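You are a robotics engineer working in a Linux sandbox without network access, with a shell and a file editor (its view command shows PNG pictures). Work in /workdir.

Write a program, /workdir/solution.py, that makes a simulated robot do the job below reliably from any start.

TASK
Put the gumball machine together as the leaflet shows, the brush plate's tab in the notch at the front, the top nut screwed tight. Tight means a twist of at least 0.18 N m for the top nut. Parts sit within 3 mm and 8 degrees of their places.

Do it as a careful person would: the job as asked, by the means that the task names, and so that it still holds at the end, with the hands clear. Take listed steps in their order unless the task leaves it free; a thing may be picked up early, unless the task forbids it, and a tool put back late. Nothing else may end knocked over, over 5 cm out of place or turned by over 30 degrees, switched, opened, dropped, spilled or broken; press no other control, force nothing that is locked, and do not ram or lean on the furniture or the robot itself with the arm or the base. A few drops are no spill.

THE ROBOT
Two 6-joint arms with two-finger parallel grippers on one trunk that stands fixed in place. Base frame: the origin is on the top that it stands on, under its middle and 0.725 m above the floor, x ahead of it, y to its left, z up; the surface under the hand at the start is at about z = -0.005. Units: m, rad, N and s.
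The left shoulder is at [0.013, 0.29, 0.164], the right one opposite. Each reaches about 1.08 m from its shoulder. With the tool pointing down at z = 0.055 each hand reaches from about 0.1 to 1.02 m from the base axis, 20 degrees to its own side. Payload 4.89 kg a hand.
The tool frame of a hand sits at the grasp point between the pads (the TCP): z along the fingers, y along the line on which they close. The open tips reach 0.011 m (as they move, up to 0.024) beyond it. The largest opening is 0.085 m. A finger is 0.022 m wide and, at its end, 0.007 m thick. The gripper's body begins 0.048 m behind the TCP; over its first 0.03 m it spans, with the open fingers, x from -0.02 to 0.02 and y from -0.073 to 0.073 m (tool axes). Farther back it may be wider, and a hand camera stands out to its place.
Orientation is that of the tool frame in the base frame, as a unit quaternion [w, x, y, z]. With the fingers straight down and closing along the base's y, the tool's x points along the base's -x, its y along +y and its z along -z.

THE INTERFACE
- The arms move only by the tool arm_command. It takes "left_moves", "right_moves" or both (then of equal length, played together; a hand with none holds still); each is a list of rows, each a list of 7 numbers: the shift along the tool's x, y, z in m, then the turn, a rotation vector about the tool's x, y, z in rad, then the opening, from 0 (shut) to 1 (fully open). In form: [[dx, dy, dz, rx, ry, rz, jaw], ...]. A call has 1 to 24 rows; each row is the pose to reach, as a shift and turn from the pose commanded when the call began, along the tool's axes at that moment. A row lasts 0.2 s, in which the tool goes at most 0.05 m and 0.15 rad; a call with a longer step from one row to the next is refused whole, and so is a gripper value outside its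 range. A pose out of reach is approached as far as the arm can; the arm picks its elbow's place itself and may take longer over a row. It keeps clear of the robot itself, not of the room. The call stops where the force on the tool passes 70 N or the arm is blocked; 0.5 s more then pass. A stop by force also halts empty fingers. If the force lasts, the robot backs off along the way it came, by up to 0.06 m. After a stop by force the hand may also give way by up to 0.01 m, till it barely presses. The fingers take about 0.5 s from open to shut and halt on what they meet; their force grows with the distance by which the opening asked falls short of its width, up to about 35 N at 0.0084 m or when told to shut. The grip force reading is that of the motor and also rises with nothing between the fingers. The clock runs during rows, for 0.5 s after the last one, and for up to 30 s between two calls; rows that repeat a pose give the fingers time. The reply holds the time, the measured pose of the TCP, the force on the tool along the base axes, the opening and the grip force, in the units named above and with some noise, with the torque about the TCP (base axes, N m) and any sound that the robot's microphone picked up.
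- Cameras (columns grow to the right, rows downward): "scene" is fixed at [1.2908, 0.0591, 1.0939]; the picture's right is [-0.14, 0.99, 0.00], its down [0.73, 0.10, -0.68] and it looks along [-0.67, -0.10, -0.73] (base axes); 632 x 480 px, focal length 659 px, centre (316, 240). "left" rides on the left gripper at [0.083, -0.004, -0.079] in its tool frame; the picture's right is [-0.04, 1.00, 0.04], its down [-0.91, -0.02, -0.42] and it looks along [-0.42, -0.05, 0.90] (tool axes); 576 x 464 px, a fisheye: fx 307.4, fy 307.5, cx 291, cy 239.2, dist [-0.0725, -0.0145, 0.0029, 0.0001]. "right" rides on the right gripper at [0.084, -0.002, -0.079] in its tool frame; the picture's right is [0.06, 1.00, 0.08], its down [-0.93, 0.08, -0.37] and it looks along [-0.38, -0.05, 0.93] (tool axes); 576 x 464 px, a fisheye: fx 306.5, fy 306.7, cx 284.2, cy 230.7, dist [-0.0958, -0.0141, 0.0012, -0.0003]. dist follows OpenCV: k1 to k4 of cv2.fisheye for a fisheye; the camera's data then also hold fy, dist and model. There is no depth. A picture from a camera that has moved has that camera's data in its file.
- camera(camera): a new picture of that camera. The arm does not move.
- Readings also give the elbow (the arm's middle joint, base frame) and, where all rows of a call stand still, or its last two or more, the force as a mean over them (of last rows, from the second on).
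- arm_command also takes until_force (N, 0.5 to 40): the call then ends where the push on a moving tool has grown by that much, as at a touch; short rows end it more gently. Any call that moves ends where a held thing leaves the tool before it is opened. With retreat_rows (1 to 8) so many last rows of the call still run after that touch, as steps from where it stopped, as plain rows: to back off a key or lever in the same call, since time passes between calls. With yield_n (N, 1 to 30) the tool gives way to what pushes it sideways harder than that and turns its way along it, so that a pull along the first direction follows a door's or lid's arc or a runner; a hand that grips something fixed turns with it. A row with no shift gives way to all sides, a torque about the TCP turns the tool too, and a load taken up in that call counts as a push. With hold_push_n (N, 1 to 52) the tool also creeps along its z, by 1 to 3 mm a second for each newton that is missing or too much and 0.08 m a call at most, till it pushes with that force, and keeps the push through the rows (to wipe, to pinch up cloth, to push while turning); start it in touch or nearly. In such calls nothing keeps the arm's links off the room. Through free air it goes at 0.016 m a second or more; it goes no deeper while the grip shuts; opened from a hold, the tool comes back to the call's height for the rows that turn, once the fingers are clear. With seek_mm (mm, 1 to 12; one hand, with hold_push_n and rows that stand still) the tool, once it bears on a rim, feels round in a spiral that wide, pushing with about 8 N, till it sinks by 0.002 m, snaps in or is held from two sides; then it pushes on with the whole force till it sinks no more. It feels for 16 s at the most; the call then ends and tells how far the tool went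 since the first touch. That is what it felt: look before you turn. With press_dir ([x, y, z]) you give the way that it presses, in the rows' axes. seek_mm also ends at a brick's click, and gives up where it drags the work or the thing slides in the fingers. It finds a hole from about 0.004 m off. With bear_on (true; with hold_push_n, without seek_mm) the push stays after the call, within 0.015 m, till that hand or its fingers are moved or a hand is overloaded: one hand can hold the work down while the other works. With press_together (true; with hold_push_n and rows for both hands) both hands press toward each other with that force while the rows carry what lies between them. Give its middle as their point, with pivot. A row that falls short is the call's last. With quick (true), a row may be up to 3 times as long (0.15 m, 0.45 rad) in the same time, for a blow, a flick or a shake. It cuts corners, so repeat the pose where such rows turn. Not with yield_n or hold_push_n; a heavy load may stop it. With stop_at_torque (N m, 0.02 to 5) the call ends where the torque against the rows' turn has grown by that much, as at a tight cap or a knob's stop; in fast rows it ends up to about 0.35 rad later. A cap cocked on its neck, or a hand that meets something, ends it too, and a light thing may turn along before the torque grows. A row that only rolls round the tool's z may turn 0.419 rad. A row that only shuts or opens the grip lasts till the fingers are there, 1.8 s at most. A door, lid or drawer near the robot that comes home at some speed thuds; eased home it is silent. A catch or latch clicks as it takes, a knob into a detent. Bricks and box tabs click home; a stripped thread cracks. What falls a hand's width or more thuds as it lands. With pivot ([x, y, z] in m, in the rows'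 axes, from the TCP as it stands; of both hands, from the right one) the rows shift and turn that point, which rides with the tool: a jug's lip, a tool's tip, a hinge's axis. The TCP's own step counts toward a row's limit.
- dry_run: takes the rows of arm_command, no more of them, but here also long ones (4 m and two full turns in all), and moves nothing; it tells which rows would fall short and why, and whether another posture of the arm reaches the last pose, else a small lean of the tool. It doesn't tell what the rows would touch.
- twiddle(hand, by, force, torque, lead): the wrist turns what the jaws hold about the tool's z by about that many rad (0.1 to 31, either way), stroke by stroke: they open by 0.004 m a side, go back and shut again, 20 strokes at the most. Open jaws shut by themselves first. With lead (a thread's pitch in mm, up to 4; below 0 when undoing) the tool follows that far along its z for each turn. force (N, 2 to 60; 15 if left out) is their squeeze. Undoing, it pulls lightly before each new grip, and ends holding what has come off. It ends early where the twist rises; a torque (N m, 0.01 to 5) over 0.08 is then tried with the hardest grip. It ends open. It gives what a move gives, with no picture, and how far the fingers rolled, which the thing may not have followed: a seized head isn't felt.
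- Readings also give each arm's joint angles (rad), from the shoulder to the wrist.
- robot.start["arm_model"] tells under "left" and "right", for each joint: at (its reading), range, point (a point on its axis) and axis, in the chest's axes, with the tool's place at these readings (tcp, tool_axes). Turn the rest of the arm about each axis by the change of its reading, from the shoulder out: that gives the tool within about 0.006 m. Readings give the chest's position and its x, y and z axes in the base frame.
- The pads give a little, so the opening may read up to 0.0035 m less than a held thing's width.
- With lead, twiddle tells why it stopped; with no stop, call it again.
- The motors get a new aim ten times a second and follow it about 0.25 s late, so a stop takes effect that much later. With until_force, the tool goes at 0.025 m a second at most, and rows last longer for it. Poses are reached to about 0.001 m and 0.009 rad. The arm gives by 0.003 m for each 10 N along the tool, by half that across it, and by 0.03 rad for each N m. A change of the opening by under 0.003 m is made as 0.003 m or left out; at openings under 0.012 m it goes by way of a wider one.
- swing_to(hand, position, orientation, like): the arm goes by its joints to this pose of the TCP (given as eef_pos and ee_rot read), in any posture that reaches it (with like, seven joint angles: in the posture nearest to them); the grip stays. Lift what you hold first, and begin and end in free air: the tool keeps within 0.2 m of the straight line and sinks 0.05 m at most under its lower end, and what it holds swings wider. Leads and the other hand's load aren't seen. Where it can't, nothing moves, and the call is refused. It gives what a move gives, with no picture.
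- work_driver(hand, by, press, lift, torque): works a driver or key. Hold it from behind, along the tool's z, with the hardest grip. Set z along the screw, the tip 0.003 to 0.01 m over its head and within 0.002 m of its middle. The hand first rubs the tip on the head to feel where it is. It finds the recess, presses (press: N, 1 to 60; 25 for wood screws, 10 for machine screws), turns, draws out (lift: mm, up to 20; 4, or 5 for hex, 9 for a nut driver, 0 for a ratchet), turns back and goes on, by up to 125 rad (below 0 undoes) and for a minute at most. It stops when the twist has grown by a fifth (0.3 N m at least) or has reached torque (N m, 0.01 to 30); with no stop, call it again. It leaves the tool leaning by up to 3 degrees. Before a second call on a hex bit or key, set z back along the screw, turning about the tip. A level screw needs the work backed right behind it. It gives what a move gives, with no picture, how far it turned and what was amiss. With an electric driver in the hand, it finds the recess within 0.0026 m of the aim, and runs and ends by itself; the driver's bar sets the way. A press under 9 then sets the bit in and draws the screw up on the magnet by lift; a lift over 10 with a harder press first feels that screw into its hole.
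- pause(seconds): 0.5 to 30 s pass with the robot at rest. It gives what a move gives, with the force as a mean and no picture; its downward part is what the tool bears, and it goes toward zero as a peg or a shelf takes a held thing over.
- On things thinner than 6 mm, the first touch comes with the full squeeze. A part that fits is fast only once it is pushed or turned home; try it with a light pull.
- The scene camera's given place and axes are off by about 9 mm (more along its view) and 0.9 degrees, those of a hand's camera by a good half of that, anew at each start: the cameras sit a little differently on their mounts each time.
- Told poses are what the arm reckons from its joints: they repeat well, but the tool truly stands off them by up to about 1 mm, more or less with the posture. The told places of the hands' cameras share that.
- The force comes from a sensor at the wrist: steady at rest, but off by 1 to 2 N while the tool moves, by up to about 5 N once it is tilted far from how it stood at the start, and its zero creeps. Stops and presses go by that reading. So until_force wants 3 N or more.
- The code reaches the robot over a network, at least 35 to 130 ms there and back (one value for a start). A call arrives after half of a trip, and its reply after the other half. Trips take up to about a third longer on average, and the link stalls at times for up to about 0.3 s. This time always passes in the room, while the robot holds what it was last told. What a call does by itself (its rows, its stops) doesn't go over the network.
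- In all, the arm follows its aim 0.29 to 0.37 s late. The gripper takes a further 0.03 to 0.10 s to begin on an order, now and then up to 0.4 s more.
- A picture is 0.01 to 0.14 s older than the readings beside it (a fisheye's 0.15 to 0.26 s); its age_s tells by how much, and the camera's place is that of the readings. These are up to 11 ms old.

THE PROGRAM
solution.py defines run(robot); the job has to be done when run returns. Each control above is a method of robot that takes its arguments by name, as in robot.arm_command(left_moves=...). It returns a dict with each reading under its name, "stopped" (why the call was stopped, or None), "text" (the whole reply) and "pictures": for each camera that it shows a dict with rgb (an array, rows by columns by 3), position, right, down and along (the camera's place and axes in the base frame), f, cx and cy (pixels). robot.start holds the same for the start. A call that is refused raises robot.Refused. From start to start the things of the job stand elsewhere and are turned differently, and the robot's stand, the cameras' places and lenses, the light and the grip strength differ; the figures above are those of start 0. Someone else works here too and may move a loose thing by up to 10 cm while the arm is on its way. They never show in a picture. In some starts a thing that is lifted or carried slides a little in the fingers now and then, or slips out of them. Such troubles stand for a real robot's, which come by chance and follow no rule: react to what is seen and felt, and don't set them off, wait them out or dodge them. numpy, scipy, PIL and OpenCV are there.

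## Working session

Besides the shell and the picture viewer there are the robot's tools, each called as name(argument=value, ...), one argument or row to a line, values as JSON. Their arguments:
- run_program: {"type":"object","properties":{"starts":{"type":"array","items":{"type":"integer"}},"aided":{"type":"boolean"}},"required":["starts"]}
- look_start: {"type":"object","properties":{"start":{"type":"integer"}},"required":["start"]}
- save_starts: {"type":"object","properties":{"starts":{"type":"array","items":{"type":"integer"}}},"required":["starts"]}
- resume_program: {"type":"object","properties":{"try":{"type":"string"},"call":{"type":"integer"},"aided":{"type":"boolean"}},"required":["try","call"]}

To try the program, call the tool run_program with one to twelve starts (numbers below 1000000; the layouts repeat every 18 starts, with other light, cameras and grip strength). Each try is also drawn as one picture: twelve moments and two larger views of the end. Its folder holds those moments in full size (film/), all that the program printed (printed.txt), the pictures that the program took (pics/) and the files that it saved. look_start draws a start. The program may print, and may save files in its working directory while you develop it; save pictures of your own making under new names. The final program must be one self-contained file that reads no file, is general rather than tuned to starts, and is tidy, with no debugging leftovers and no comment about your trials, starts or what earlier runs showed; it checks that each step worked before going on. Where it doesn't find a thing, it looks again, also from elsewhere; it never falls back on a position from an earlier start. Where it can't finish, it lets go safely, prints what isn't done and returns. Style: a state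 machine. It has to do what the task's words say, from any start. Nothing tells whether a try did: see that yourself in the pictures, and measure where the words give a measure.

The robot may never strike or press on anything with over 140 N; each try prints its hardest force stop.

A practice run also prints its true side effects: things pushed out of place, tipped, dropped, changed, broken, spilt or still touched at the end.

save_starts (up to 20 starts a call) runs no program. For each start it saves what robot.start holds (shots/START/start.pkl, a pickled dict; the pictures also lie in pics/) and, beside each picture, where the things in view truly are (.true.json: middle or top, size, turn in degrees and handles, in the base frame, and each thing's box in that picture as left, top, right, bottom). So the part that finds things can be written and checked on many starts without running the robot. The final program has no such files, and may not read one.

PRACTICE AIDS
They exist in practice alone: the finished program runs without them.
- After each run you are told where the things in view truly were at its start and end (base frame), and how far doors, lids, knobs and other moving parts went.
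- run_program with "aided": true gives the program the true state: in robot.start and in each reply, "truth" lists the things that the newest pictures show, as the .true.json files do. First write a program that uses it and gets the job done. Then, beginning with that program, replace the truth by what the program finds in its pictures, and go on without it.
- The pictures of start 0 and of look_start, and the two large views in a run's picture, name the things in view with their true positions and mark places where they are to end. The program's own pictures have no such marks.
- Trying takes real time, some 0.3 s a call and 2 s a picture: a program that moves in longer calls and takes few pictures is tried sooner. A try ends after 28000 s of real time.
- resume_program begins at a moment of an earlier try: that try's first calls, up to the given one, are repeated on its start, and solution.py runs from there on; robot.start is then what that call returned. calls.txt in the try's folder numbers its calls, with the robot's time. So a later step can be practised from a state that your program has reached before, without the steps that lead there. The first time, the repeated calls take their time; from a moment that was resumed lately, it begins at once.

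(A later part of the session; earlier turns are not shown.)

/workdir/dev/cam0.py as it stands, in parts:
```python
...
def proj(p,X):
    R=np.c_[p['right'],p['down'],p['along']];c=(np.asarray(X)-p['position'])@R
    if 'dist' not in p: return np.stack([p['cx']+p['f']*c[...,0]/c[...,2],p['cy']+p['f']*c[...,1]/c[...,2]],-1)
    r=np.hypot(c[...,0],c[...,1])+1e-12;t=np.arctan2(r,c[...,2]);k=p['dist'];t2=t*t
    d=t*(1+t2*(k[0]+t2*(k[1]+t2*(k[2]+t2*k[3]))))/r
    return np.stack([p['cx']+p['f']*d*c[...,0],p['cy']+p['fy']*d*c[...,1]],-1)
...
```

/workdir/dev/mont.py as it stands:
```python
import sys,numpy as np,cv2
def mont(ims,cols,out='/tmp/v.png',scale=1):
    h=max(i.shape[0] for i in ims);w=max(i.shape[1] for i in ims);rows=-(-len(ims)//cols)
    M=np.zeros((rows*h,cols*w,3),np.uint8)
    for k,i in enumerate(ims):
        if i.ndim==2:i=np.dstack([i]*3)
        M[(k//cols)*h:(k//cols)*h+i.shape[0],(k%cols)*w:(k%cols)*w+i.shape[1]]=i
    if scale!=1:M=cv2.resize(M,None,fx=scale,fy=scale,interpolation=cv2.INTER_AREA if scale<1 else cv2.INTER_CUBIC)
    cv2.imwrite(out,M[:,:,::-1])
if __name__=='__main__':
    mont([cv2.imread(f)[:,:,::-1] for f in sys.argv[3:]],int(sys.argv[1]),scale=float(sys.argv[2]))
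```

View /tmp/v.png

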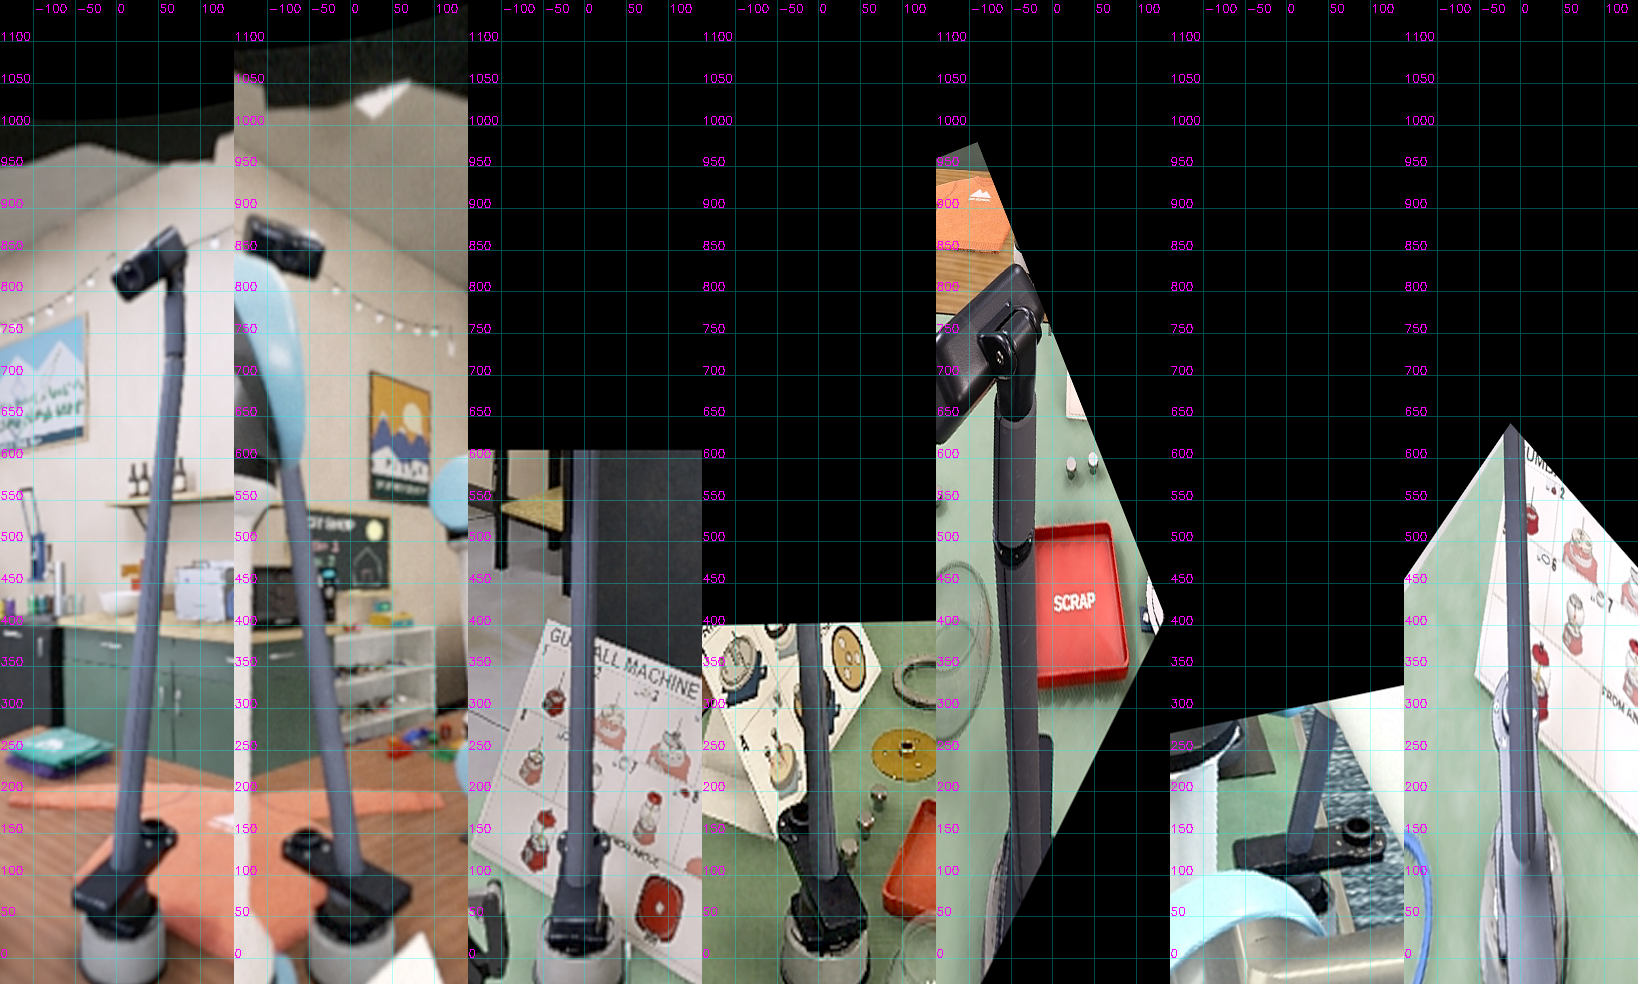

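```bash
cd /workdir; cat > src/a_head.py <<'E'
"""Put the gumball machine together: wheel, brush plate, sleeve, gasket, globe, lid, top nut.

The job is a state machine (class Job, at the end of the file). Below it lie, in this order:
geometry, arm kinematics and path planning, the hands, pictures, the parts' outlines and
their fit to pictures, and the search for things on the table. Units are m, rad, N and s.
"""
import itertools
from dataclasses import dataclass, field

import cv2
import numpy as np
from scipy import ndimage
from scipy.spatial.transform import Rotation


class Trouble(Exception):
    """A step did not work; the state machine decides how to go on."""


# ---------------------------------------------------------------------------------------------
# Geometry
# ---------------------------------------------------------------------------------------------

MM = 0.001
DEG = np.pi / 180
UP = np.array([0.0, 0.0, 1.0])


def frame(position=(0, 0, 0), axes=np.eye(3)):
    """A 4 x 4 pose."""
    pose = np.eye(4)
    pose[:3, :3], pose[:3, 3] = axes, position
    return pose


def rotation(vector):
    return cv2.Rodrigues(np.asarray(vector, float))[0]


def rotation_vector(axes):
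    return Rotation.from_matrix(axes).as_rotvec()


def inverse(pose):
    return frame(-pose[:3, :3].T @ pose[:3, 3], pose[:3, :3].T)


def apply(pose, points):
    return np.asarray(points) @ pose[:3, :3].T + pose[:3, 3]


def shifted(pose, shift):
    return frame(shift) @ pose


def turned(pose, vector, about):
    """The pose turned by a rotation vector about a point, both in the base frame."""
    axes = rotation(vector)
    return frame(about - axes @ about, axes) @ pose


def upright(position, yaw=0.0):
    return frame(position, rotation(yaw * UP))


def yaw_of(pose):
    return np.arctan2(pose[1, 0], pose[0, 0])


def tilt_of(pose):
    return np.arccos(np.clip(pose[2, 2], -1, 1))


def heading(angle):
    """Level unit vectors with these azimuths."""
    return np.stack([np.cos(angle), np.sin(angle), np.zeros_like(angle, float)], -1)


def azimuth(vector):
    return np.arctan2(vector[..., 1], vector[..., 0])


def wrap(angle):
    return (angle + np.pi) % (2 * np.pi) - np.pi


def length(vectors):
    return np.linalg.norm(vectors, axis=-1)


def unit(vectors):
    return vectors / (length(vectors)[..., None] + 1e-12)


def all_round(count):
    return np.arange(count) * 2 * np.pi / count

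E
cat > src/b_plan.py <<'E'

# ---------------------------------------------------------------------------------------------
# Arm kinematics and path planning
#
# A "stance" is (swing, reach, height, turn, lean): the azimuth of the arm's plane, the place of
# the wrist in that plane, the azimuth (from that plane) toward which the hand's back leans, and
# that lean. With a positive lean the hand's camera comes to stand over the finger tips.
# ---------------------------------------------------------------------------------------------

UPPER_ARM, FOREARM, WRIST_SIDE, WRIST_OUT, WRIST_TO_TCP = 0.425, 0.392, 0.134, 0.1, 0.242
SWING, REACH, HEIGHT, TURN, LEAN = range(5)
STANCE_METRES = np.array([0.6, 1.0, 1.0, 0.22, 0.26])
MAX_OPENING = 0.085
PAD_HALF_WIDTH, PAD_TIP = 0.011, 0.0235

# Balls that cover an arm: share of the upper arm, of the forearm, offset sideways and along
# the second wrist axis, radius.
ARM_BALLS = np.array(
    [(0, 0, side, 0, 0.063) for side in (0.0, 0.06, 0.1, 0.13, 0.158)]
    + [(along, 0, 0.138, 0, 0.058) for along in np.linspace(0.12, 0.88, 8)]
    + [(1, 0, side, 0, 0.068) for side in (0.155, 0.11, 0.06, 0.02)]
    + [(1, along, 0.007, 0, 0.05) for along in np.linspace(0.14, 0.88, 8)]
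    + [(1, 1, side, 0, 0.05) for side in (-0.015, 0.03, 0.08)]
    + [(1, 1, WRIST_SIDE, out, 0.05) for out in (-0.02, 0.015, 0.055)])
SHOULDER_BALLS, UPPER_BALLS, FOREARM_BALLS = 5, 13, 22

# Balls (x, y, z, radius) that cover the mast between the arms.
MAST_BALLS = np.array(
    [(0, 0, 0.03, 0.06), (0.04, 0, 0.08, 0.04), (-0.05, 0, 0.09, 0.04), (-0.09, 0, 0.09, 0.04)]
    + [(-0.01 - 0.165 * up, 0, 0.09 + 0.69 * up, 0.035) for up in np.linspace(0, 1, 20)]
    + [(-0.13, y, 0.85, 0.07) for y in (-0.05, 0.05)])


def tool_axes(yaw, lean):
    """Tool axes (columns) of a hand whose back leans toward the azimuth yaw."""
    yaw, lean = np.broadcast_arrays(yaw, lean)
    back, cos, sin = heading(yaw), np.cos(lean)[..., None], np.sin(lean)[..., None]
    return np.stack([sin * UP - cos * back, heading(yaw + np.pi / 2), -sin * back - cos * UP], -1)


def hand_balls(opening, camera):
    """Balls (x, y, z, radius) in the tool frame that cover a hand; the pads come last."""
    half = opening / 2
    balls = [(0, 0, z, 0.05) for z in (-0.262, -0.23, -0.195, -0.16)]
    balls += [(0, 0, -0.122, 0.045), (0, 0, -0.072, 0.03), (-0.044, 0, -0.098, 0.028),
              (camera[0], camera[1], camera[2] - 0.022, 0.026)]
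    for y, z, radius in ((0.05, -0.08, 0.026), (0.05, -0.055, 0.026), (half + 0.018, -0.03, 0.023),
                         (half + 0.006, -0.008, 0.015), (half + 0.005, 0.011, 0.016)):
        balls += [(0, y, z, radius), (0, -y, z, radius)]
    return np.array(balls)


class Kinematics:
    """One arm; the left one is the mirror image of the right one."""

    def __init__(self, side, start):
        model = start["arm_model"][side]
        self.mirror = 1 if side == "right" else -1
        self.shoulder = np.add(model["point"][0], start["chest position"])
        self.limits = np.delete(model["range"], 2, 0) + [0.07, -0.07]

    def stance(self, tcp, yaw, lean, backward=False):
        """Stances that put the TCP at these places; all arguments broadcast."""
        wrist = tcp - WRIST_TO_TCP * tool_axes(yaw, lean)[..., 2]
        out = (wrist - self.shoulder)[..., :2]
        reach = np.sqrt(np.maximum(length(out) ** 2 - WRIST_SIDE ** 2, 0)) * (-1 if backward else 1)
        swing = wrap(azimuth(out) - self.mirror * np.arctan2(WRIST_SIDE, reach))
        return np.stack(np.broadcast_arrays(swing, reach, wrist[..., 2], wrap(yaw - swing), lean), -1)

    def stance_of(self, pose, backward=False):
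        lean = np.arctan2(pose[2, 0], -pose[2, 2])
        return self.stance(pose[:3, 3], azimuth(pose[:3, 1]) - np.pi / 2, lean, backward)

    def tool(self, stances):
        """TCP and tool axes."""
        swing, reach, height, turn, lean = np.moveaxis(stances, -1, 0)
        axes = tool_axes(swing + turn, lean)
        wrist = (self.shoulder * [1, 1, 0] + reach[..., None] * heading(swing) + height[..., None] * UP
                 + self.mirror * WRIST_SIDE * heading(swing + np.pi / 2))
        return wrist + WRIST_TO_TCP * axes[..., 2], axes

    def pose(self, stance):
        return frame(*self.tool(stance))

    def joints(self, stances):
        """Joint angles of stances (N x 5), and which of them the arm reaches with ease."""
        swing, reach, height, turn, lean = stances.T
        axes = tool_axes(self.mirror * turn, lean)
        pitch = np.arctan2(-axes[:, 0, 2], -axes[:, 2, 2])
        outward = np.stack([np.cos(pitch), 0 * pitch, -np.sin(pitch)], -1)
        ahead = reach - WRIST_OUT * outward[:, 0]
        above = height - WRIST_OUT * outward[:, 2] - self.shoulder[2]
        bend = (ahead ** 2 + above ** 2 - UPPER_ARM ** 2 - FOREARM ** 2) / (2 * UPPER_ARM * FOREARM)
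        elbow = np.arccos(np.clip(bend, -1, 1))
        lift = np.arctan2(ahead, above) - np.arctan2(FOREARM * np.sin(elbow),
                                                     UPPER_ARM + FOREARM * np.cos(elbow))
        roll = np.arctan2(np.sum(outward * axes[..., 1], -1), -np.sum(outward * axes[..., 0], -1))
        joints = np.stack([self.mirror * swing, lift, elbow, lift + elbow - pitch,
                           np.arccos(axes[:, 1, 2]), roll], -1)
        inside = np.all((joints > self.limits[:, 0]) & (joints < self.limits[:, 1]), -1)
        return joints, inside & (elbow > 0.3) & (np.abs(reach) > 0.07)

    def balls(self, stances, in_tool):
        """Centres (N x B x 3) and radii of the balls that cover the arm and ride on its tool."""
        joints, _ = self.joints(stances)
        ahead = heading(stances[:, SWING])

        def in_plane(angle):
            return np.sin(angle)[:, None] * ahead + np.cos(angle)[:, None] * UP

        forearm = joints[:, 1] + joints[:, 2]
        links = np.stack([UPPER_ARM * in_plane(joints[:, 1]), FOREARM * in_plane(forearm),
                          self.mirror * heading(stances[:, SWING] + np.pi / 2),
                          in_plane(forearm - joints[:, 3] + np.pi / 2)], 1)
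        tcp, axes = self.tool(stances)
        centres = np.concatenate([self.shoulder + ARM_BALLS[:, :4] @ links,
                                  tcp[:, None] + in_tool[:, :3] @ axes.transpose(0, 2, 1)], 1)
        return centres, np.concatenate([ARM_BALLS[:, 4], in_tool[:, 3]])


def ball_gaps(centres, others, radii):
    """Distance of each centre (N x B x 3) from the nearest of other balls (M x 3 or N x M x 3)."""
    squares = (np.sum(centres ** 2, -1)[..., None] + np.sum(others ** 2, -1)[..., None, :]
               - 2 * centres @ np.swapaxes(others, -1, -2))
    return np.min(np.sqrt(np.maximum(squares, 0)) - radii, -1)


class Space:
    """The free room of one arm, with paths through it.

    posts are upright cylinders (x, y, radius, top); solids are convex, each given by its planes
    (outward normal, offset); balls cover the rest of the robot; load covers what the hand holds.
    """

    CLUTTER_HEIGHT = 0.045

    def __init__(self, arm, hand, load, table, posts, solids, balls):
        self.arm, self.table, self.solids = arm, table, solids
        self.in_tool = np.concatenate([hand, load])
        self.posts = np.reshape(posts, (-1, 4))
        self.balls = np.concatenate([balls, MAST_BALLS])
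        self.pads_from = len(ARM_BALLS) + len(hand) - 4
        self.random = np.random.default_rng(0)

    def clearance(self, stances):
        """Least gap between the arm and anything else; -1 for a stance out of reach."""
        shape, stances = np.shape(stances)[:-1], np.reshape(stances, (-1, 5))
        result = np.full(len(stances), -1.0)
        reached = np.flatnonzero(self.arm.joints(stances)[1])
        for first in range(0, len(reached), 200):
            batch = reached[first:first + 200]
            result[batch] = self.gaps(stances[batch]).min(1)
        return result.reshape(shape)

    def gaps(self, stances):
        centres, radii = self.arm.balls(stances, self.in_tool)
        gaps = ball_gaps(centres, self.balls[:, :3], self.balls[:, 3])
        for x, y, radius, top in self.posts:
            aside, above = length(centres[..., :2] - (x, y)) - radius, centres[..., 2] - top
            gaps = np.minimum(gaps, np.hypot(np.maximum(aside, 0), np.maximum(above, 0)))
        for planes in self.solids:
            gaps = np.minimum(gaps, np.max(centres @ planes[:, :3].T - planes[:, 3], -1))

        def limit(balls, distance):
            gaps[:, balls] = np.minimum(gaps[:, balls], distance)

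        links, hand = slice(SHOULDER_BALLS, len(ARM_BALLS)), slice(len(ARM_BALLS), self.pads_from)
        limit(links, centres[:, links, 2] - self.table - self.CLUTTER_HEIGHT)
        limit(hand, centres[:, hand, 2] - self.table + 0.02)
        wrist, gripper = slice(FOREARM_BALLS, None), slice(len(ARM_BALLS) + 4, None)
        foot = self.arm.shoulder - np.outer([0.06, 0.13], UP)
        limit(wrist, ball_gaps(centres[:, wrist], foot, np.array([0.075, 0.1])))
        limit(wrist, ball_gaps(centres[:, wrist], centres[:, :UPPER_BALLS], radii[:UPPER_BALLS]))
        forearm = slice(UPPER_BALLS, FOREARM_BALLS + 3)
        limit(gripper, ball_gaps(centres[:, gripper], centres[:, forearm], radii[forearm]))
        gaps -= radii
        gaps[:, :SHOULDER_BALLS + 2] *= 4       # the shoulder moves on a fixed circle: it needs less room
        return gaps

    @staticmethod
    def line(start, goal, step=0.012):
        count = int(length((goal - start) * STANCE_METRES) / step) + 2
        return np.linspace(start, goal, count)

    def path(self, start, goal):
        """Stances from start to goal with as wide a berth as can be had, or None."""
        ends = np.array([start, goal])
        room = self.clearance(ends)
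        if room[1] < 0:
            return None
        room[0] = self.gaps(ends[:1]).min()

        def checker(berth):
            def free(first, second):
                stances = self.line(first, second)
                apart = length((stances[:, None] - ends) * STANCE_METRES)
                needed = np.minimum(berth, np.min(room - 0.003 + 0.25 * np.maximum(apart - 0.05, 0), 1))
                return np.all((self.clearance(stances) >= needed) | (apart[:, 0] < 0.02))
            return free

        for berth, search in ((0.04, self.arch), (0.025, self.arch), (0.025, self.tree),
                              (0.012, self.arch), (0.012, self.tree), (0.002, self.tree)):
            free = checker(berth)
            path = search(start, goal, free)
            if path:
                return self.shortened(path, free)
        return None

    @staticmethod
    def arch(start, goal, free):
        """Up, across and down, as low as will do."""
        for rise in (0.0, 0.05, 0.1, 0.16, 0.22):
            first, last = start.copy(), goal.copy()
            first[HEIGHT] = last[HEIGHT] = max(start[HEIGHT], goal[HEIGHT]) + rise
            if free(first, last) and free(start, first) and free(last, goal):
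                return [start, first, last, goal]
        return None

    def tree(self, start, goal, free):
        """Two random trees, grown from both ends till they meet."""
        low, high = np.minimum(start, goal), np.maximum(start, goal)
        low[:LEAN] = np.minimum(low[:LEAN], [low[SWING] - 0.7, 0.15, 0.3, -2.9])
        high[:LEAN] = np.maximum(high[:LEAN], [high[SWING] + 0.7, 0.75, 0.72, 2.9])
        trees = [[[start]], [[goal]]]
        for attempt in range(500):
            target = self.random.uniform(low, high)
            tips = {}
            for which in (attempt % 2, 1 - attempt % 2):
                branches = trees[which]
                apart = length((np.array([branch[-1] for branch in branches]) - target) * STANCE_METRES)
                branch = branches[np.argmin(apart)]
                for stance in self.line(branch[-1], target, 0.08)[1:]:
                    if not free(branch[-1], stance):
                        break
                    branch = branch + [stance]
                    branches.append(branch)
                tips[which], target = branch, branch[-1]
            if np.allclose(tips[0][-1], tips[1][-1]):
                return tips[0] + tips[1][-2::-1]
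        return None

    @staticmethod
    def shortened(path, free):
        kept, here = [path[0]], 0
        while here < len(path) - 1:
            here = next(there for there in range(len(path) - 1, here, -1)
                        if there == here + 1 or free(path[here], path[there]))
            kept.append(path[here])
        return kept

E
cat > /tmp/a.py <<'E'
import pickle,sys,cv2,os;sys.path.insert(0,'dev')
from mont import *;from cam0 import *
exec(open('src/a_head.py').read()+open('src/b_plan.py').read())
np.set_printoptions(precision=3,suppress=True)
ims=[]
for i in (0,8,12,26,7,33,9):
    s=pickle.load(open(f'shots/{i}/start.pkl','rb'));p=s['pictures']['scene'];im=p['rgb'].copy()
    for h in('left','right'):
        k=Kinematics(h,s);q=s[h+'_ee_rot'];T=frame(s[h+'_eef_pos'],Rotation.from_quat([*q[1:],q[0]]).as_matrix())
        J=np.delete(s[h+'_joint angles'],2)
        w=min((k.stance_of(T,b) for b in(0,1)),key=lambda w:abs(wrap(k.mirror*w[0]-J[0])))
        print(i,h,w,k.joints(w[None])[0][0]-J)
        c,r=k.balls(w[None],hand_balls(.085,[.08,0,-.078]))
        for X,rr in list(zip(c[0],r))+[(b[:3],b[3]) for b in MAST_BALLS]:
            d=(X-p['position'])@p['along']
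            if d>.2: cv2.circle(im,tuple(proj(p,X).astype(int)),int(rr*p['f']/d),(255,255,0),1)
    if i in(0,8,9,33):ims.append(im)
mont(ims,2)
E
python3 /tmp/a.py
```

```text
0 left [-0.347  0.666  0.538  0.349 -0.   ] [ 0.    -0.001  0.001  0.002 -0.     0.002]
0 right [-0.435  0.342  0.506  0.437 -0.002] [-0.    -0.002  0.    -0.    -0.001 -0.002]
8 left [-2.371 -0.328  0.565  2.371  0.   ] [-0.001  0.    -0.    -0.002 -0.    -0.001]
8 right [ 0.724  0.553  0.585 -0.724 -0.002] [-0.    -0.    -0.     0.001 -0.001 -0.   ]
12 left [ 1.271  0.425  0.546 -1.271  0.   ] [-0.002 -0.001  0.002  0.002 -0.    -0.002]
12 right [ 0.635  0.611  0.529 -0.635  0.   ] [ 0.     0.001  0.     0.001 -0.     0.   ]
26 left [-2.037 -0.59   0.479  2.037  0.   ] [-0.     0.001  0.    -0.001 -0.    -0.   ]
26 right [ 0.689  0.534  0.58  -0.689 -0.004] [0.    0.001 0.    0.002 0.    0.001]
7 left [ 0.376  0.502  0.562 -0.378 -0.002] [-0.001  0.002 -0.001 -0.    -0.001 -0.001]
7 right [ 0.006  0.594  0.514 -0.008  0.   ] [-0.001 -0.    -0.    -0.    -0.     0.001]
33 left [ 1.544  0.506  0.518 -1.54   0.   ] [ 0.001 -0.     0.001  0.001 -0.    -0.001]
33 right [ 0.681  0.53   0.579 -0.681 -0.002] [ 0.    -0.001  0.002  0.002  0.001  0.   ]
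9 left [-0.633  0.61   0.525  0.633  0.   ] [-0.001 -0.    -0.    -0.    -0.    -0.001]
9 right [-0.799  0.381  0.519  0.799  0.   ] [ 0.    -0.     0.001 -0.    -0.    -0.001]
```

View /tmp/v.png

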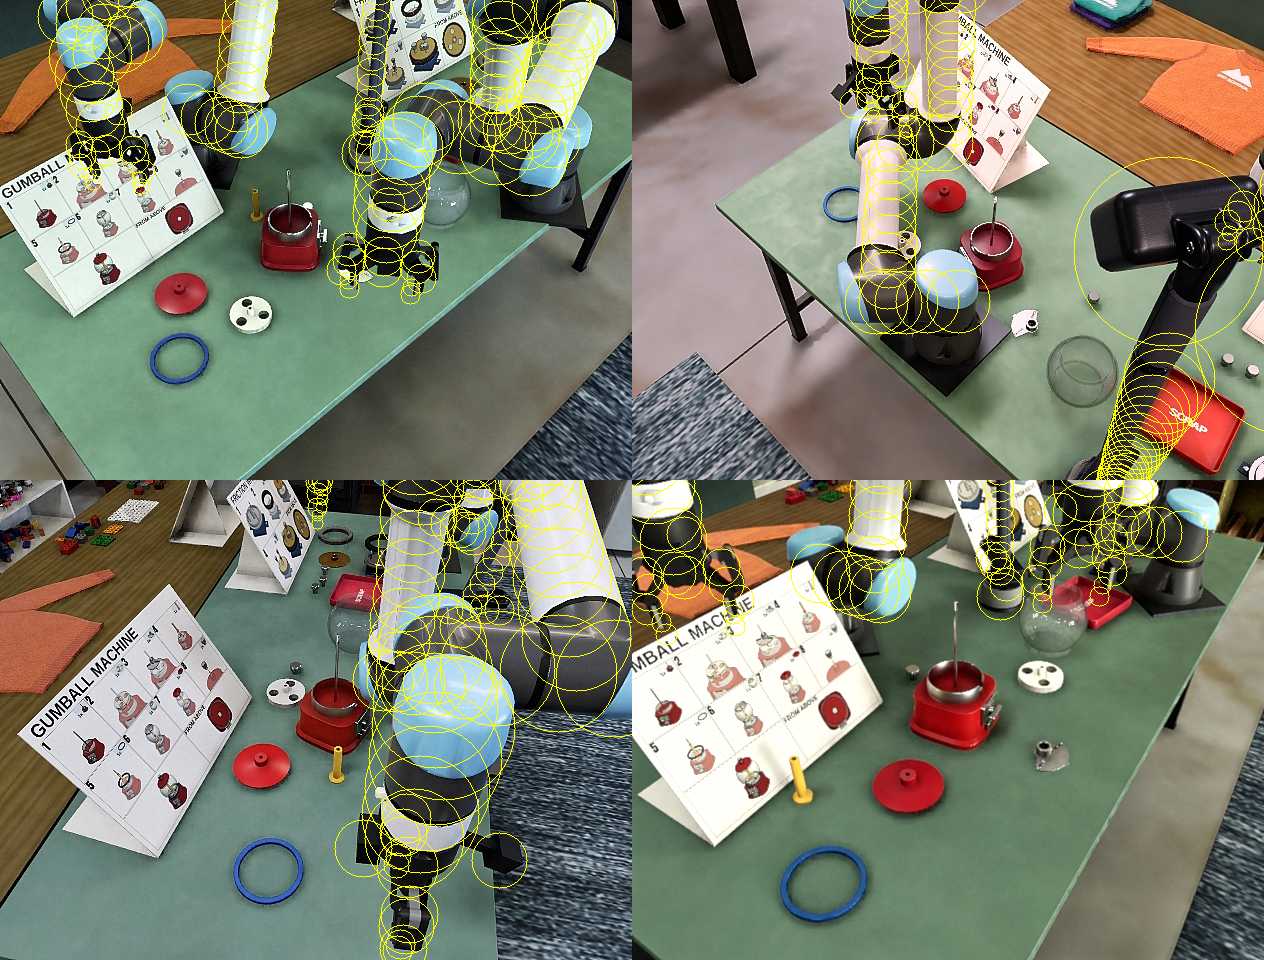

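```bash
cd /workdir; cat > src/c_hand.py <<'E'

# ---------------------------------------------------------------------------------------------
# The hands
# ---------------------------------------------------------------------------------------------

class Link:
    """The way to the robot; it keeps the newest readings."""

    def __init__(self, robot):
        self.robot, self.readings = robot, robot.start

    def call(self, control, **arguments):
        try:
            reply = getattr(self.robot, control)(**arguments)
        except self.robot.Refused as refusal:
            raise Trouble(f"{control} was refused: {refusal}") from refusal
        if "left_eef_pos" in reply:
            self.readings = reply
        return reply


class Hand:
    """One arm with its gripper and camera."""

    ROWS_PER_CALL = 24

    def __init__(self, link, side):
        self.link, self.side = link, side
        self.arm = Kinematics(side, link.readings)
        self.opening = MAX_OPENING
        self.mount = inverse(self.pose()) @ told_pose(link.readings["pictures"][side])

    def read(self, name):
        return np.array(self.link.readings[f"{self.side}_{name}"], float)

    def pose(self):
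        return frame(self.read("eef_pos"), Rotation.from_quat(np.roll(self.read("ee_rot"), -1)).as_matrix())

    def joints(self):
        return np.delete(self.read("joint angles"), 2)

    def stance(self):
        return min((self.arm.stance_of(self.pose(), backward) for backward in (False, True)),
                   key=lambda stance: abs(wrap(self.arm.mirror * stance[SWING] - self.joints()[0])))

    def shape(self, opening=None):
        return hand_balls(self.read("width") if opening is None else opening, self.mount[:3, 3])

    def balls(self, stance=None):
        """Balls (x, y, z, radius) that cover the arm with its foot."""
        stance = self.stance() if stance is None else stance
        centres, radii = self.arm.balls(stance[None], self.shape())
        foot = [(*self.arm.shoulder[:2], 0.1, 0.07), (*self.arm.shoulder[:2], 0.03, 0.09)]
        return np.concatenate([foot, np.column_stack([centres[0], radii])])

    def rows(self, origin, poses):
        steps = [inverse(origin) @ pose for pose in poses]
        return [[*map(float, step[:3, 3]), *map(float, rotation_vector(step[:3, :3])),
                 float(self.opening / MAX_OPENING)] for step in steps]

    def play(self, poses, **options):
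        """Go through the poses, one to a row; the reply of the last call that was made."""
        origin = self.pose()
        for batch in np.array_split(np.array(poses), -(-len(poses) // self.ROWS_PER_CALL)):
            reply = self.link.call("arm_command", **{f"{self.side}_moves": self.rows(origin, batch)}, **options)
            origin = batch[-1]
            if reply["stopped"]:
                break
        return reply

    def move(self, goal, speed=0.1, rest=0, **options):
        """Go to a pose in a straight line, and rest there for so many rows."""
        start = self.pose()
        shift, turn = goal[:3, 3] - start[:3, 3], rotation_vector(goal[:3, :3] @ start[:3, :3].T)
        count = int(max(length(shift) / (0.2 * speed), length(turn) / 0.1)) + 1
        poses = [frame(start[:3, 3] + share * shift, rotation(share * turn) @ start[:3, :3])
                 for share in np.arange(1, count + 1) / count]
        return self.play(poses + [goal] * rest, **options)

    def feel(self, shift, force):
        """Move slowly by the shift; whether a push of that force ended the move early."""
        speed = max(0.012, length(shift) / 4.6)
        return bool(self.move(shifted(self.pose(), shift), speed, until_force=force)["stopped"])

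    def follow(self, path, speed):
        """Go along a path of stances, slowing to a rest at each corner."""
        poses = []
        for first, second in zip(path, path[1:]):
            tcp, axes = self.arm.tool(np.linspace(first, second, 21))
            turns = rotation_vector(axes[1:] @ axes[:-1].transpose(0, 2, 1))
            count = int(20 * max(length(np.diff(tcp, axis=0)).max() / (0.2 * speed),
                                 length(turns).max() / (0.65 * speed),
                                 abs(second[SWING] - first[SWING]) / 20 / (0.5 * speed))) + 1
            shares = np.cumsum([0.5] + [1] * (count - 1) + [0.35, 0.15, 0]) / count
            poses += [self.arm.pose(first + share * (second - first)) for share in shares]
        reply = self.play(poses + poses[-1:])
        if reply["stopped"] or length(self.pose()[:3, 3] - poses[-1][:3, 3]) > 0.012:
            raise Trouble(f"the {self.side} arm did not get where it should: {reply['stopped']}")

    def grip(self, opening):
        """Ask for an opening; the opening that the fingers reach."""
        self.opening = float(np.clip(opening, 0, MAX_OPENING))
        self.play([self.pose()] * 2)
        return float(self.read("width"))

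E
cat > dev/harness.py <<'E'
import pickle,time
def told_pose(p): return frame(p['position'],np.column_stack([p['right'],p['down'],p['along']]))
def leaflet_planes(t):
    c=np.array(t['centre']);a=t['yaw']*DEG;u=heading(np.array(a));f=heading(np.array(a-np.pi/2));W,D,H=t['size']
    P=[(*u,u@c+W/2),(*-u,-u@c+W/2),(*f,f@c+D/2),(*-f,-f@c+D/2),(0,0,1,c[2]+H/2)]
    n=f*np.cos(.35)+UP*np.sin(.35);P.append((*n,n@(c+f*D/2-UP*H/2)))
    return np.array(P)
class Dev:
    def __init__(s,robot):
        s.link=Link(robot);s.H={h:Hand(s.link,h) for h in('left','right')};s.log=[];s.things={};s.leaf={}
        s.note(robot.start)
        for c,p in robot.start['pictures'].items(): s.rec(c,p,'start')
        s.start={k:v for k,v in robot.start.items()}
    def note(s,r):
        for t in r.get('truth',[]):
            if t['name']=='leaflet': s.leaf[tuple(np.round(t['centre'],2))]=t
            elif t['name']=='thumb nut': s.things['thumb nut'+str(np.round(t['centre'],2))]=t
            else: s.things[t['name']]=t
    def rec(s,c,p,tag):
        p=dict(p);p.update(cam=c,tag=tag,readings={k:v for k,v in s.link.readings.items() if k not in('pictures','arm_model')});s.log.append(p)
    def pic(s,c,tag):
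        r=s.link.call('camera',camera=c);s.note(r);s.rec(c,r['pictures'][c],tag)
    def other(s,h): return s.H['left' if h.side=='right' else 'right']
    def space(s,h,skip=(),known=True,load=np.zeros((0,4)),other=True):
        posts=[]
        if known:
            for n,t in s.things.items():
                if n in skip: continue
                if 'base' in n:
                    k=t['size'][2]/.232;c=np.array(t['centre'])-.0065*k*heading(np.array((t['yaw']-90)*DEG));z=t['foot_top_z'][0]
                    posts+=[(*c[:2],.082*k,z+.076*k),(*c[:2],.053*k,z+.1*k),(*c[:2],.008,z+.232*k)]
                else: posts.append((*t['centre'][:2],max(t['size'][:2])/2,t['foot_top_z'][1]))
        return Space(h.arm,h.shape(),load,-.003,posts,[leaflet_planes(t) for t in s.leaf.values()] if known else [],s.other(h).balls() if other else s.other(h).balls()[:3])
    def go(s,h,w,speed=.2,**k):
        t=time.time();p=s.space(h,**k).path(h.stance(),w)
        if p is None: print('no path',h.side,w.round(2),round(time.time()-t,1));return False
        try: h.follow(p,speed)
        except Trouble as e: print(e,s.link.readings['text'][:300]);return False
        return True
    def around(s):
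        for h in s.H.values():
            T=h.pose();T[2,3]=.42;h.move(T,.2)
        for h in s.H.values():
            w=h.stance()
            if w[REACH]<0:
                w[[REACH,HEIGHT]]=-.2,.74;s.go(h,w,known=False)
                w[REACH]=.2;T=h.arm.pose(w);q=Rotation.from_matrix(T[:3,:3]).as_quat()
                r=s.link.call('swing_to',hand=h.side,position=T[:3,3].tolist(),orientation=np.roll(q,1).tolist(),like=np.insert(h.arm.joints(w[None])[0][0],2,0).tolist())
                print(r['text'][:200],h.stance(),w)
            w[REACH]=np.clip(w[REACH],.3,.58);w[HEIGHT]=.66;sg=-1 if w[TURN]>0 else 1
            for tu,le in((-2.2,40),(-1.1,-5),(0,45),(1.1,-5),(2.2,40)):
                w=w.copy();w[TURN]=tu*sg;w[LEAN]=le*DEG
                if s.go(h,w,known=False): s.pic(h.side,'around')
            w=w.copy();w[LEAN]=0;w[REACH]=.35;s.go(h,w,known=False)
        s.pic('scene','around')
    def viewstance(s,h,pt,dist,yaw,lean,up=.1):
        C=h.mount;R=tool_axes(yaw,lean);v=unit(C[:3,2]-up*C[:3,1])
        return h.arm.stance(np.array(pt)-R@(C[:3,3]+v*dist),yaw,lean)
    def save(s): pickle.dump(dict(log=s.log,things=s.things,leaf=s.leaf,start=s.start),open('log.pkl','wb'))
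E
cat src/a_head.py src/b_plan.py src/c_hand.py dev/harness.py > solution.py; cat >> solution.py <<'E'
def run(robot):
    d=Dev(robot);t0=time.time();d.around();print('around',time.time()-t0)
    L,R=d.H['left'],d.H['right']
    d.go(L,np.array([.9,.35,.66,0,0]))
    h=R
    for n,dist,dz in(('gasket',.17,0),('gumball machine lid',.16,0),('candy wheel',.14,0),('rod sleeve',.17,0),('brush plate',.135,0),('top nut',.135,0),('globe',.22,0),('gumball machine base',.24,0)):
        t=d.things[n];pt=np.array(t['centre'])+dz*UP
        for lean,cnt in((25,2),(-30,2),(-52,1),(62,1)):
            yaw=all_round(36);W=d.viewstance(h,pt,dist+(.04 if 'base' in n and lean==25 else 0),yaw,lean*DEG);c=d.space(h).clearance(W)
            ok=np.flatnonzero(c>.008)
            if not len(ok): print('none',n,lean,c.max());continue
            ok=ok[np.argsort(W[ok,TURN])]
            for i in ([ok[0],ok[-1] if len(ok)<22 else ok[len(ok)//2]] if cnt==2 else [ok[len(ok)//2]]):
                if d.go(h,W[i]): d.pic(h.side,n+' %d'%lean)
    print(time.time()-t0)
    d.save()
E
```

```text
(no output)
```

run_program(
  starts=[6],
  aided=true,
)

```text
start 6: the program ran to its end; ended at 316 s after 118 calls; force stops 1, the hardest at 75 N; side effects: none; picture: runs/006_start6/film.png
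truly, at the start (base frame, m): candy wheel middle [0.766, -0.24, 0.008], turned 168.0 degrees; brush plate middle [0.643, 0.028, 0.003], turned -16.0 degrees; rod sleeve middle [0.778, -0.092, 0.034], turned 170.0 degrees; gasket middle [0.573, -0.559, -0.002], turned 88.0 degrees; globe middle [0.666, 0.158, 0.052], turned -12.0 degrees; gumball machine lid middle [0.606, -0.377, 0.01], turned 14.0 degrees; top nut middle [0.443, -0.095, 0.006], turned 174.0 degrees; gumball machine base middle [0.623, -0.177, 0.108], turned 103.0 degrees; thumb nut middle [0.512, 0.372, 0.008], turned -56.0 degrees; leaflet middle [0.291, -0.401, 0.123], turned 91.0 degrees; scrap tray middle [0.664, 0.387, 0.006], turned 75.0 degrees; thumb nut middle [0.523, 0.438, 0.008], turned 44.0 degrees; thumb nut middle [0.531, 0.502, 0.008], turned -18.0 degrees
truly, at the end (base frame, m): candy wheel middle [0.766, -0.24, 0.008], turned 168.0 degrees; brush plate middle [0.643, 0.028, 0.003], turned -16.0 degrees; rod sleeve middle [0.778, -0.092, 0.034], turned 170.0 degrees; gasket middle [0.573, -0.559, -0.002], turned 88.0 degrees; globe middle [0.666, 0.158, 0.052], turned -12.0 degrees; gumball machine lid middle [0.606, -0.377, 0.01], turned 14.0 degrees; top nut middle [0.443, -0.095, 0.006], turned 174.0 degrees; thumb nut middle [0.512, 0.372, 0.008], turned -56.0 degrees; thumb nut middle [0.523, 0.438, 0.008], turned 44.0 degrees; scrap tray middle [0.664, 0.387, 0.006], turned 75.0 degrees; leaflet middle [0.357, 0.59, 0.123], turned 84.0 degrees; thumb nut middle [0.531, 0.502, 0.008], turned -18.0 degrees; gumball machine base middle [0.623, -0.177, 0.108], turned 103.0 degrees
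one candy wheel 62 -0.026082560747509594
none rod sleeve 62 -0.00022977797252458215
none brush plate 62 -0.023
none top nut 62 0.00021449910518959656
the right arm did not get where it should: None time: 310.5
left_eef_pos: [0.3814, 0.611, 0.4166]
left_ee_rot: [0.001, -0.437, 0.899, -0.004]
left_force: [0.5, 0.0, -0.5]
left_moment: [0.02, 0.09, 0.02]
left_width: 0.0851
left_grasp_force: 0.0
left_joint angles: [-0.908, -0.318, 0.0, 1.653, 1.335, 1.564, -0.003]
left_elbow: [-0.0161, 0.311, 0.568
the right arm did not get where it should: None time: 311.5
left_eef_pos: [0.3814, 0.611, 0.4166]
left_ee_rot: [0.001, -0.437, 0.899, -0.004]
left_force: [0.5, -0.1, -0.5]
left_moment: [0.03, 0.08, 0.01]
left_width: 0.0851
left_grasp_force: 0.1
left_joint angles: [-0.908, -0.318, 0.0, 1.653, 1.335, 1.564, -0.003]
left_elbow: [-0.0161, 0.311, 0.56
the right arm did not get where it should: stopped in row 10 (right hand): the force on the tool passed its limit at 75 N (the readings are from after the stop); the commanded pose is now the measured one time: 315.9
left_eef_pos: [0.3812, 0.6113, 0.4167]
left_ee_rot: [0.001, -0.438, 0.899, -0.004]
left_force: [0.9, -0.2, -0.2]
left_moment: [0.07, 0.11, 0.02]
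left_width: 0.0851
left_grasp_force: 0.1
left_joint angles: [-0.908, -0.318, 0.0, 1.653, 1.335, 1.564, -0.003]
left_elbow: [-0.0161, 0.311, 0.5
arm_command was refused: row 1 steps farther than a row can; nothing moved time: 315.9
left_eef_pos: [0.3812, 0.6113, 0.4167]
left_ee_rot: [0.001, -0.438, 0.899, -0.004]
left_force: [0.9, -0.2, -0.2]
left_moment: [0.07, 0.11, 0.02]
left_width: 0.0851
left_grasp_force: 0.1
left_joint angles: [-0.908, -0.318, 0.0, 1.653, 1.335, 1.564, -0.003]
left_elbow: [-0.0161, 0.311, 0.5
arm_command was refused: row 1 steps farther than a row can; nothing moved time: 315.9
left_eef_pos: [0.3812, 0.6113, 0.4167]
left_ee_rot: [0.001, -0.438, 0.899, -0.004]
left_force: [0.9, -0.2, -0.2]
left_moment: [0.07, 0.11, 0.02]
left_width: 0.0851
left_grasp_force: 0.1
left_joint angles: [-0.908, -0.318, 0.0, 1.653, 1.335, 1.564, -0.003]
left_elbow: [-0.0161, 0.311, 0.5
arm_command was refused: row 1 steps farther than a row can; nothing moved time: 315.9
left_eef_pos: [0.3812, 0.6113, 0.4167]
left_ee_rot: [0.001, -0.438, 0.899, -0.004]
left_force: [0.9, -0.2, -0.2]
left_moment: [0.07, 0.11, 0.02]
left_width: 0.0851
left_grasp_force: 0.1
left_joint angles: [-0.908, -0.318, 0.0, 1.653, 1.335, 1.564, -0.003]
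left_elbow: [-0.0161, 0.311, 0.5
215.3964068889618
```

```bash
cd /workdir; grep -v "^left_\|^chest" runs/006_start6/printed.txt | cut -c1-200; tail -12 runs/006_start6/calls.txt; ls runs/006_start6/film; python3 - <<'E'
import pickle
D=pickle.load(open('runs/006_start6/log.pkl','rb'))
for i,p in list(enumerate(D['log']))[-4:]: r=p['readings'];print(i,p['tag'],r['time'],r['right_eef_pos'],r['right_joint angles'])
print(D['leaf'])
E
python3 dev/mont.py 3 0.8 $(ls runs/006_start6/film/*.png | tail -3)
```

```text
around 37.74305748939514
none gasket 25 0.004756474862477315
none gasket -30 0.0010785445714146177
none gasket -52 0.004873714371527192
none gasket 62 -0.019716426600764548
none gumball machine lid 62 -0.026
none candy wheel 25 -0.013596312218613356
none candy wheel -30 0.006424802901172165
none candy wheel -52 -0.009692045507950171
none candy wheel 62 -0.026082560747509594
none rod sleeve 62 -0.00022977797252458215
none brush plate 62 -0.023
none top nut 62 0.00021449910518959656
the right arm did not get where it should: None time: 310.5
the right arm did not get where it should: None time: 311.5
the right arm did not get where it should: stopped in row 10 (right hand): the force on the tool passed its limit at 75 N (the readings are from after the stop); the commanded pose is now the measured
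arm_command was refused: row 1 steps farther than a row can; nothing moved time: 315.9
arm_command was refused: row 1 steps farther than a row can; nothing moved time: 315.9
arm_command was refused: row 1 steps farther than a row can; nothing moved time: 315.9
215.3964068889618
104 298.1 s arm_command
105 298.1 s camera
106 302.5 s arm_command
107 306.8 s arm_command
108 306.9 s camera
109 308.7 s arm_command
110 309.6 s arm_command
111 310.5 s arm_command
112 311.5 s arm_command
113 312.5 s arm_command
114 313.4 s arm_command
115 315.9 s arm_command
00_0s.png
01_23s.png
02_47s.png
03_66s.png
04_86s.png
05_109s.png
06_129s.png
07_156s.png
08_191s.png
09_229s.png
10_273s.png
11_316s.png
36 globe -30 285.6 [0.6231, 0.196, 0.1731] [0.813, 0.99, 0.0, 0.6, 1.531, 2.091, 1.702]
37 globe -30 292.8 [0.6843, 0.1041, 0.1732] [0.384, 0.707, 0.0, 1.164, 1.991, 1.061, -1.326]
38 globe -52 298.1 [0.5769, 0.1161, 0.1427] [0.714, 0.609, 0.0, 1.822, 3.302, 1.85, 0.23]
39 globe 62 306.8 [0.5434, 0.1663, 0.1047] [0.93, 0.843, 0.0, 1.616, 3.309, 2.358, -2.583]
{(np.float64(0.29), np.float64(-0.4), np.float64(0.12)): {'name': 'leaflet', 'centre': [0.291, -0.401, 0.123], 'size': [0.408, 0.187, 0.258], 'yaw': 91.0, 'tilt': 0, 'foot_top_z': [-0.006, 0.252]}, (np.float64(0.36), np.float64(0.59), np.float64(0.12)): {'name': 'leaflet', 'centre': [0.357, 0.59, 0.123], 'size': [0.408, 0.187, 0.258], 'yaw': 84.0, 'tilt': 0, 'foot_top_z': [-0.006, 0.252]}}
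```

View /tmp/v.png

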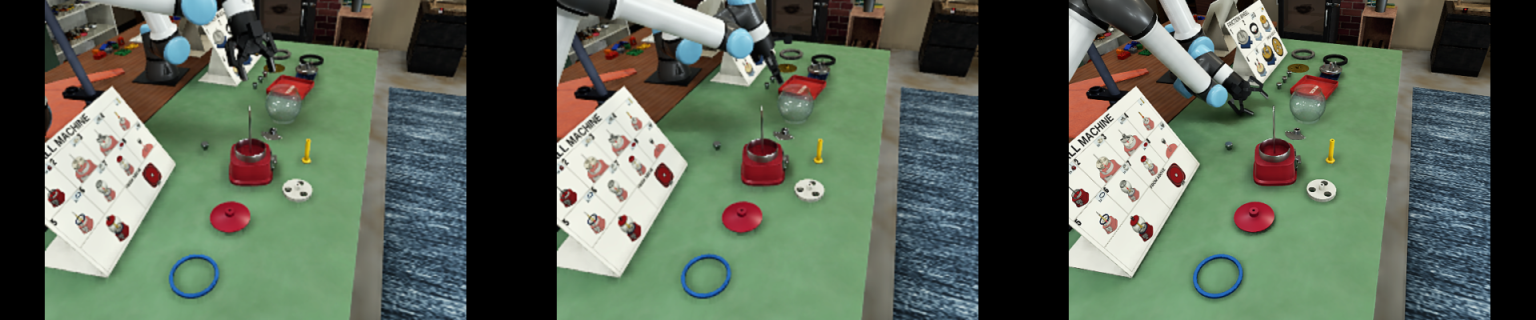

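```bash
cd /workdir; python3 - <<'E'
s=open('src/c_hand.py').read()
old=s[s.index("    def play("):s.index("    def move(")]
new='''    def play(self, poses, **options):
        """Go through the poses, one to a row; the reply of the last call that was made."""
        for batch in np.array_split(np.array(poses), -(-len(poses) // self.ROWS_PER_CALL)):
            reply = self.link.call("arm_command", **{f"{self.side}_moves": self.rows(batch)}, **options)
            if reply["stopped"]:
                break
            if length(self.pose()[:3, 3] - batch[-1][:3, 3]) > 0.012 and "hold_push_n" not in options:
                raise Trouble(f"the {self.side} arm fell short")
        return reply

'''
s=s.replace(old,new).replace("def rows(self, origin, poses):\n        steps = [inverse(origin)","def rows(self, poses):\n        steps = [inverse(self.pose())")
s=s.replace('''        reply = self.play(poses + poses[-1:])
        if reply["stopped"] or length(self.pose()[:3, 3] - poses[-1][:3, 3]) > 0.012:
            raise Trouble(f"the {self.side} arm did not get where it should: {reply['stopped']}")''','''        stopped = self.play(poses + poses[-1:])["stopped"]
        if stopped:
            raise Trouble(stopped)''')
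open('src/c_hand.py','w').write(s)
E
cat src/a_head.py src/b_plan.py src/c_hand.py dev/harness.py > solution.py; cat >> solution.py <<'E'
def run(robot):
    D=pickle.load(open('/workdir/runs/006_start6/log.pkl','rb'))
    for c in('left','right'): robot.start['pictures'][c]=robot.camera(camera=c)['pictures'][c]
    d=Dev(robot);d.things=D['things'];d.leaf=D['leaf'];h=d.H['right']
    for n,dist in(('gasket',.17),('candy wheel',.14),('gumball machine base',.28)):
        W=d.viewstance(h,np.array(d.things[n]['centre']),dist,all_round(36),25*DEG);S=d.space(h);c=S.clearance(W)
        g=S.gaps(W[[c.argmax()]])[0];print(n,d.things[n],g.argsort()[:4],np.sort(g)[:4])
    ok=np.flatnonzero(c>.008);ok=ok[np.argsort(W[ok,TURN])]
    p=S.path(h.stance(),W[ok[0]]);print(np.round(p,2));print(h.arm.joints(np.linspace(p[0],p[1],8))[0].round(2))
    print(robot.dry_run(right_moves=h.rows([h.arm.pose(w) for w in np.linspace(p[0],p[1],12)]))['text'])
    try: h.follow(p,.2)
    except Trouble as e: print(e)
    print([l for l in d.link.readings['text'].split('\n') if not l.startswith('left')])
E
```

```text
(no output)
```

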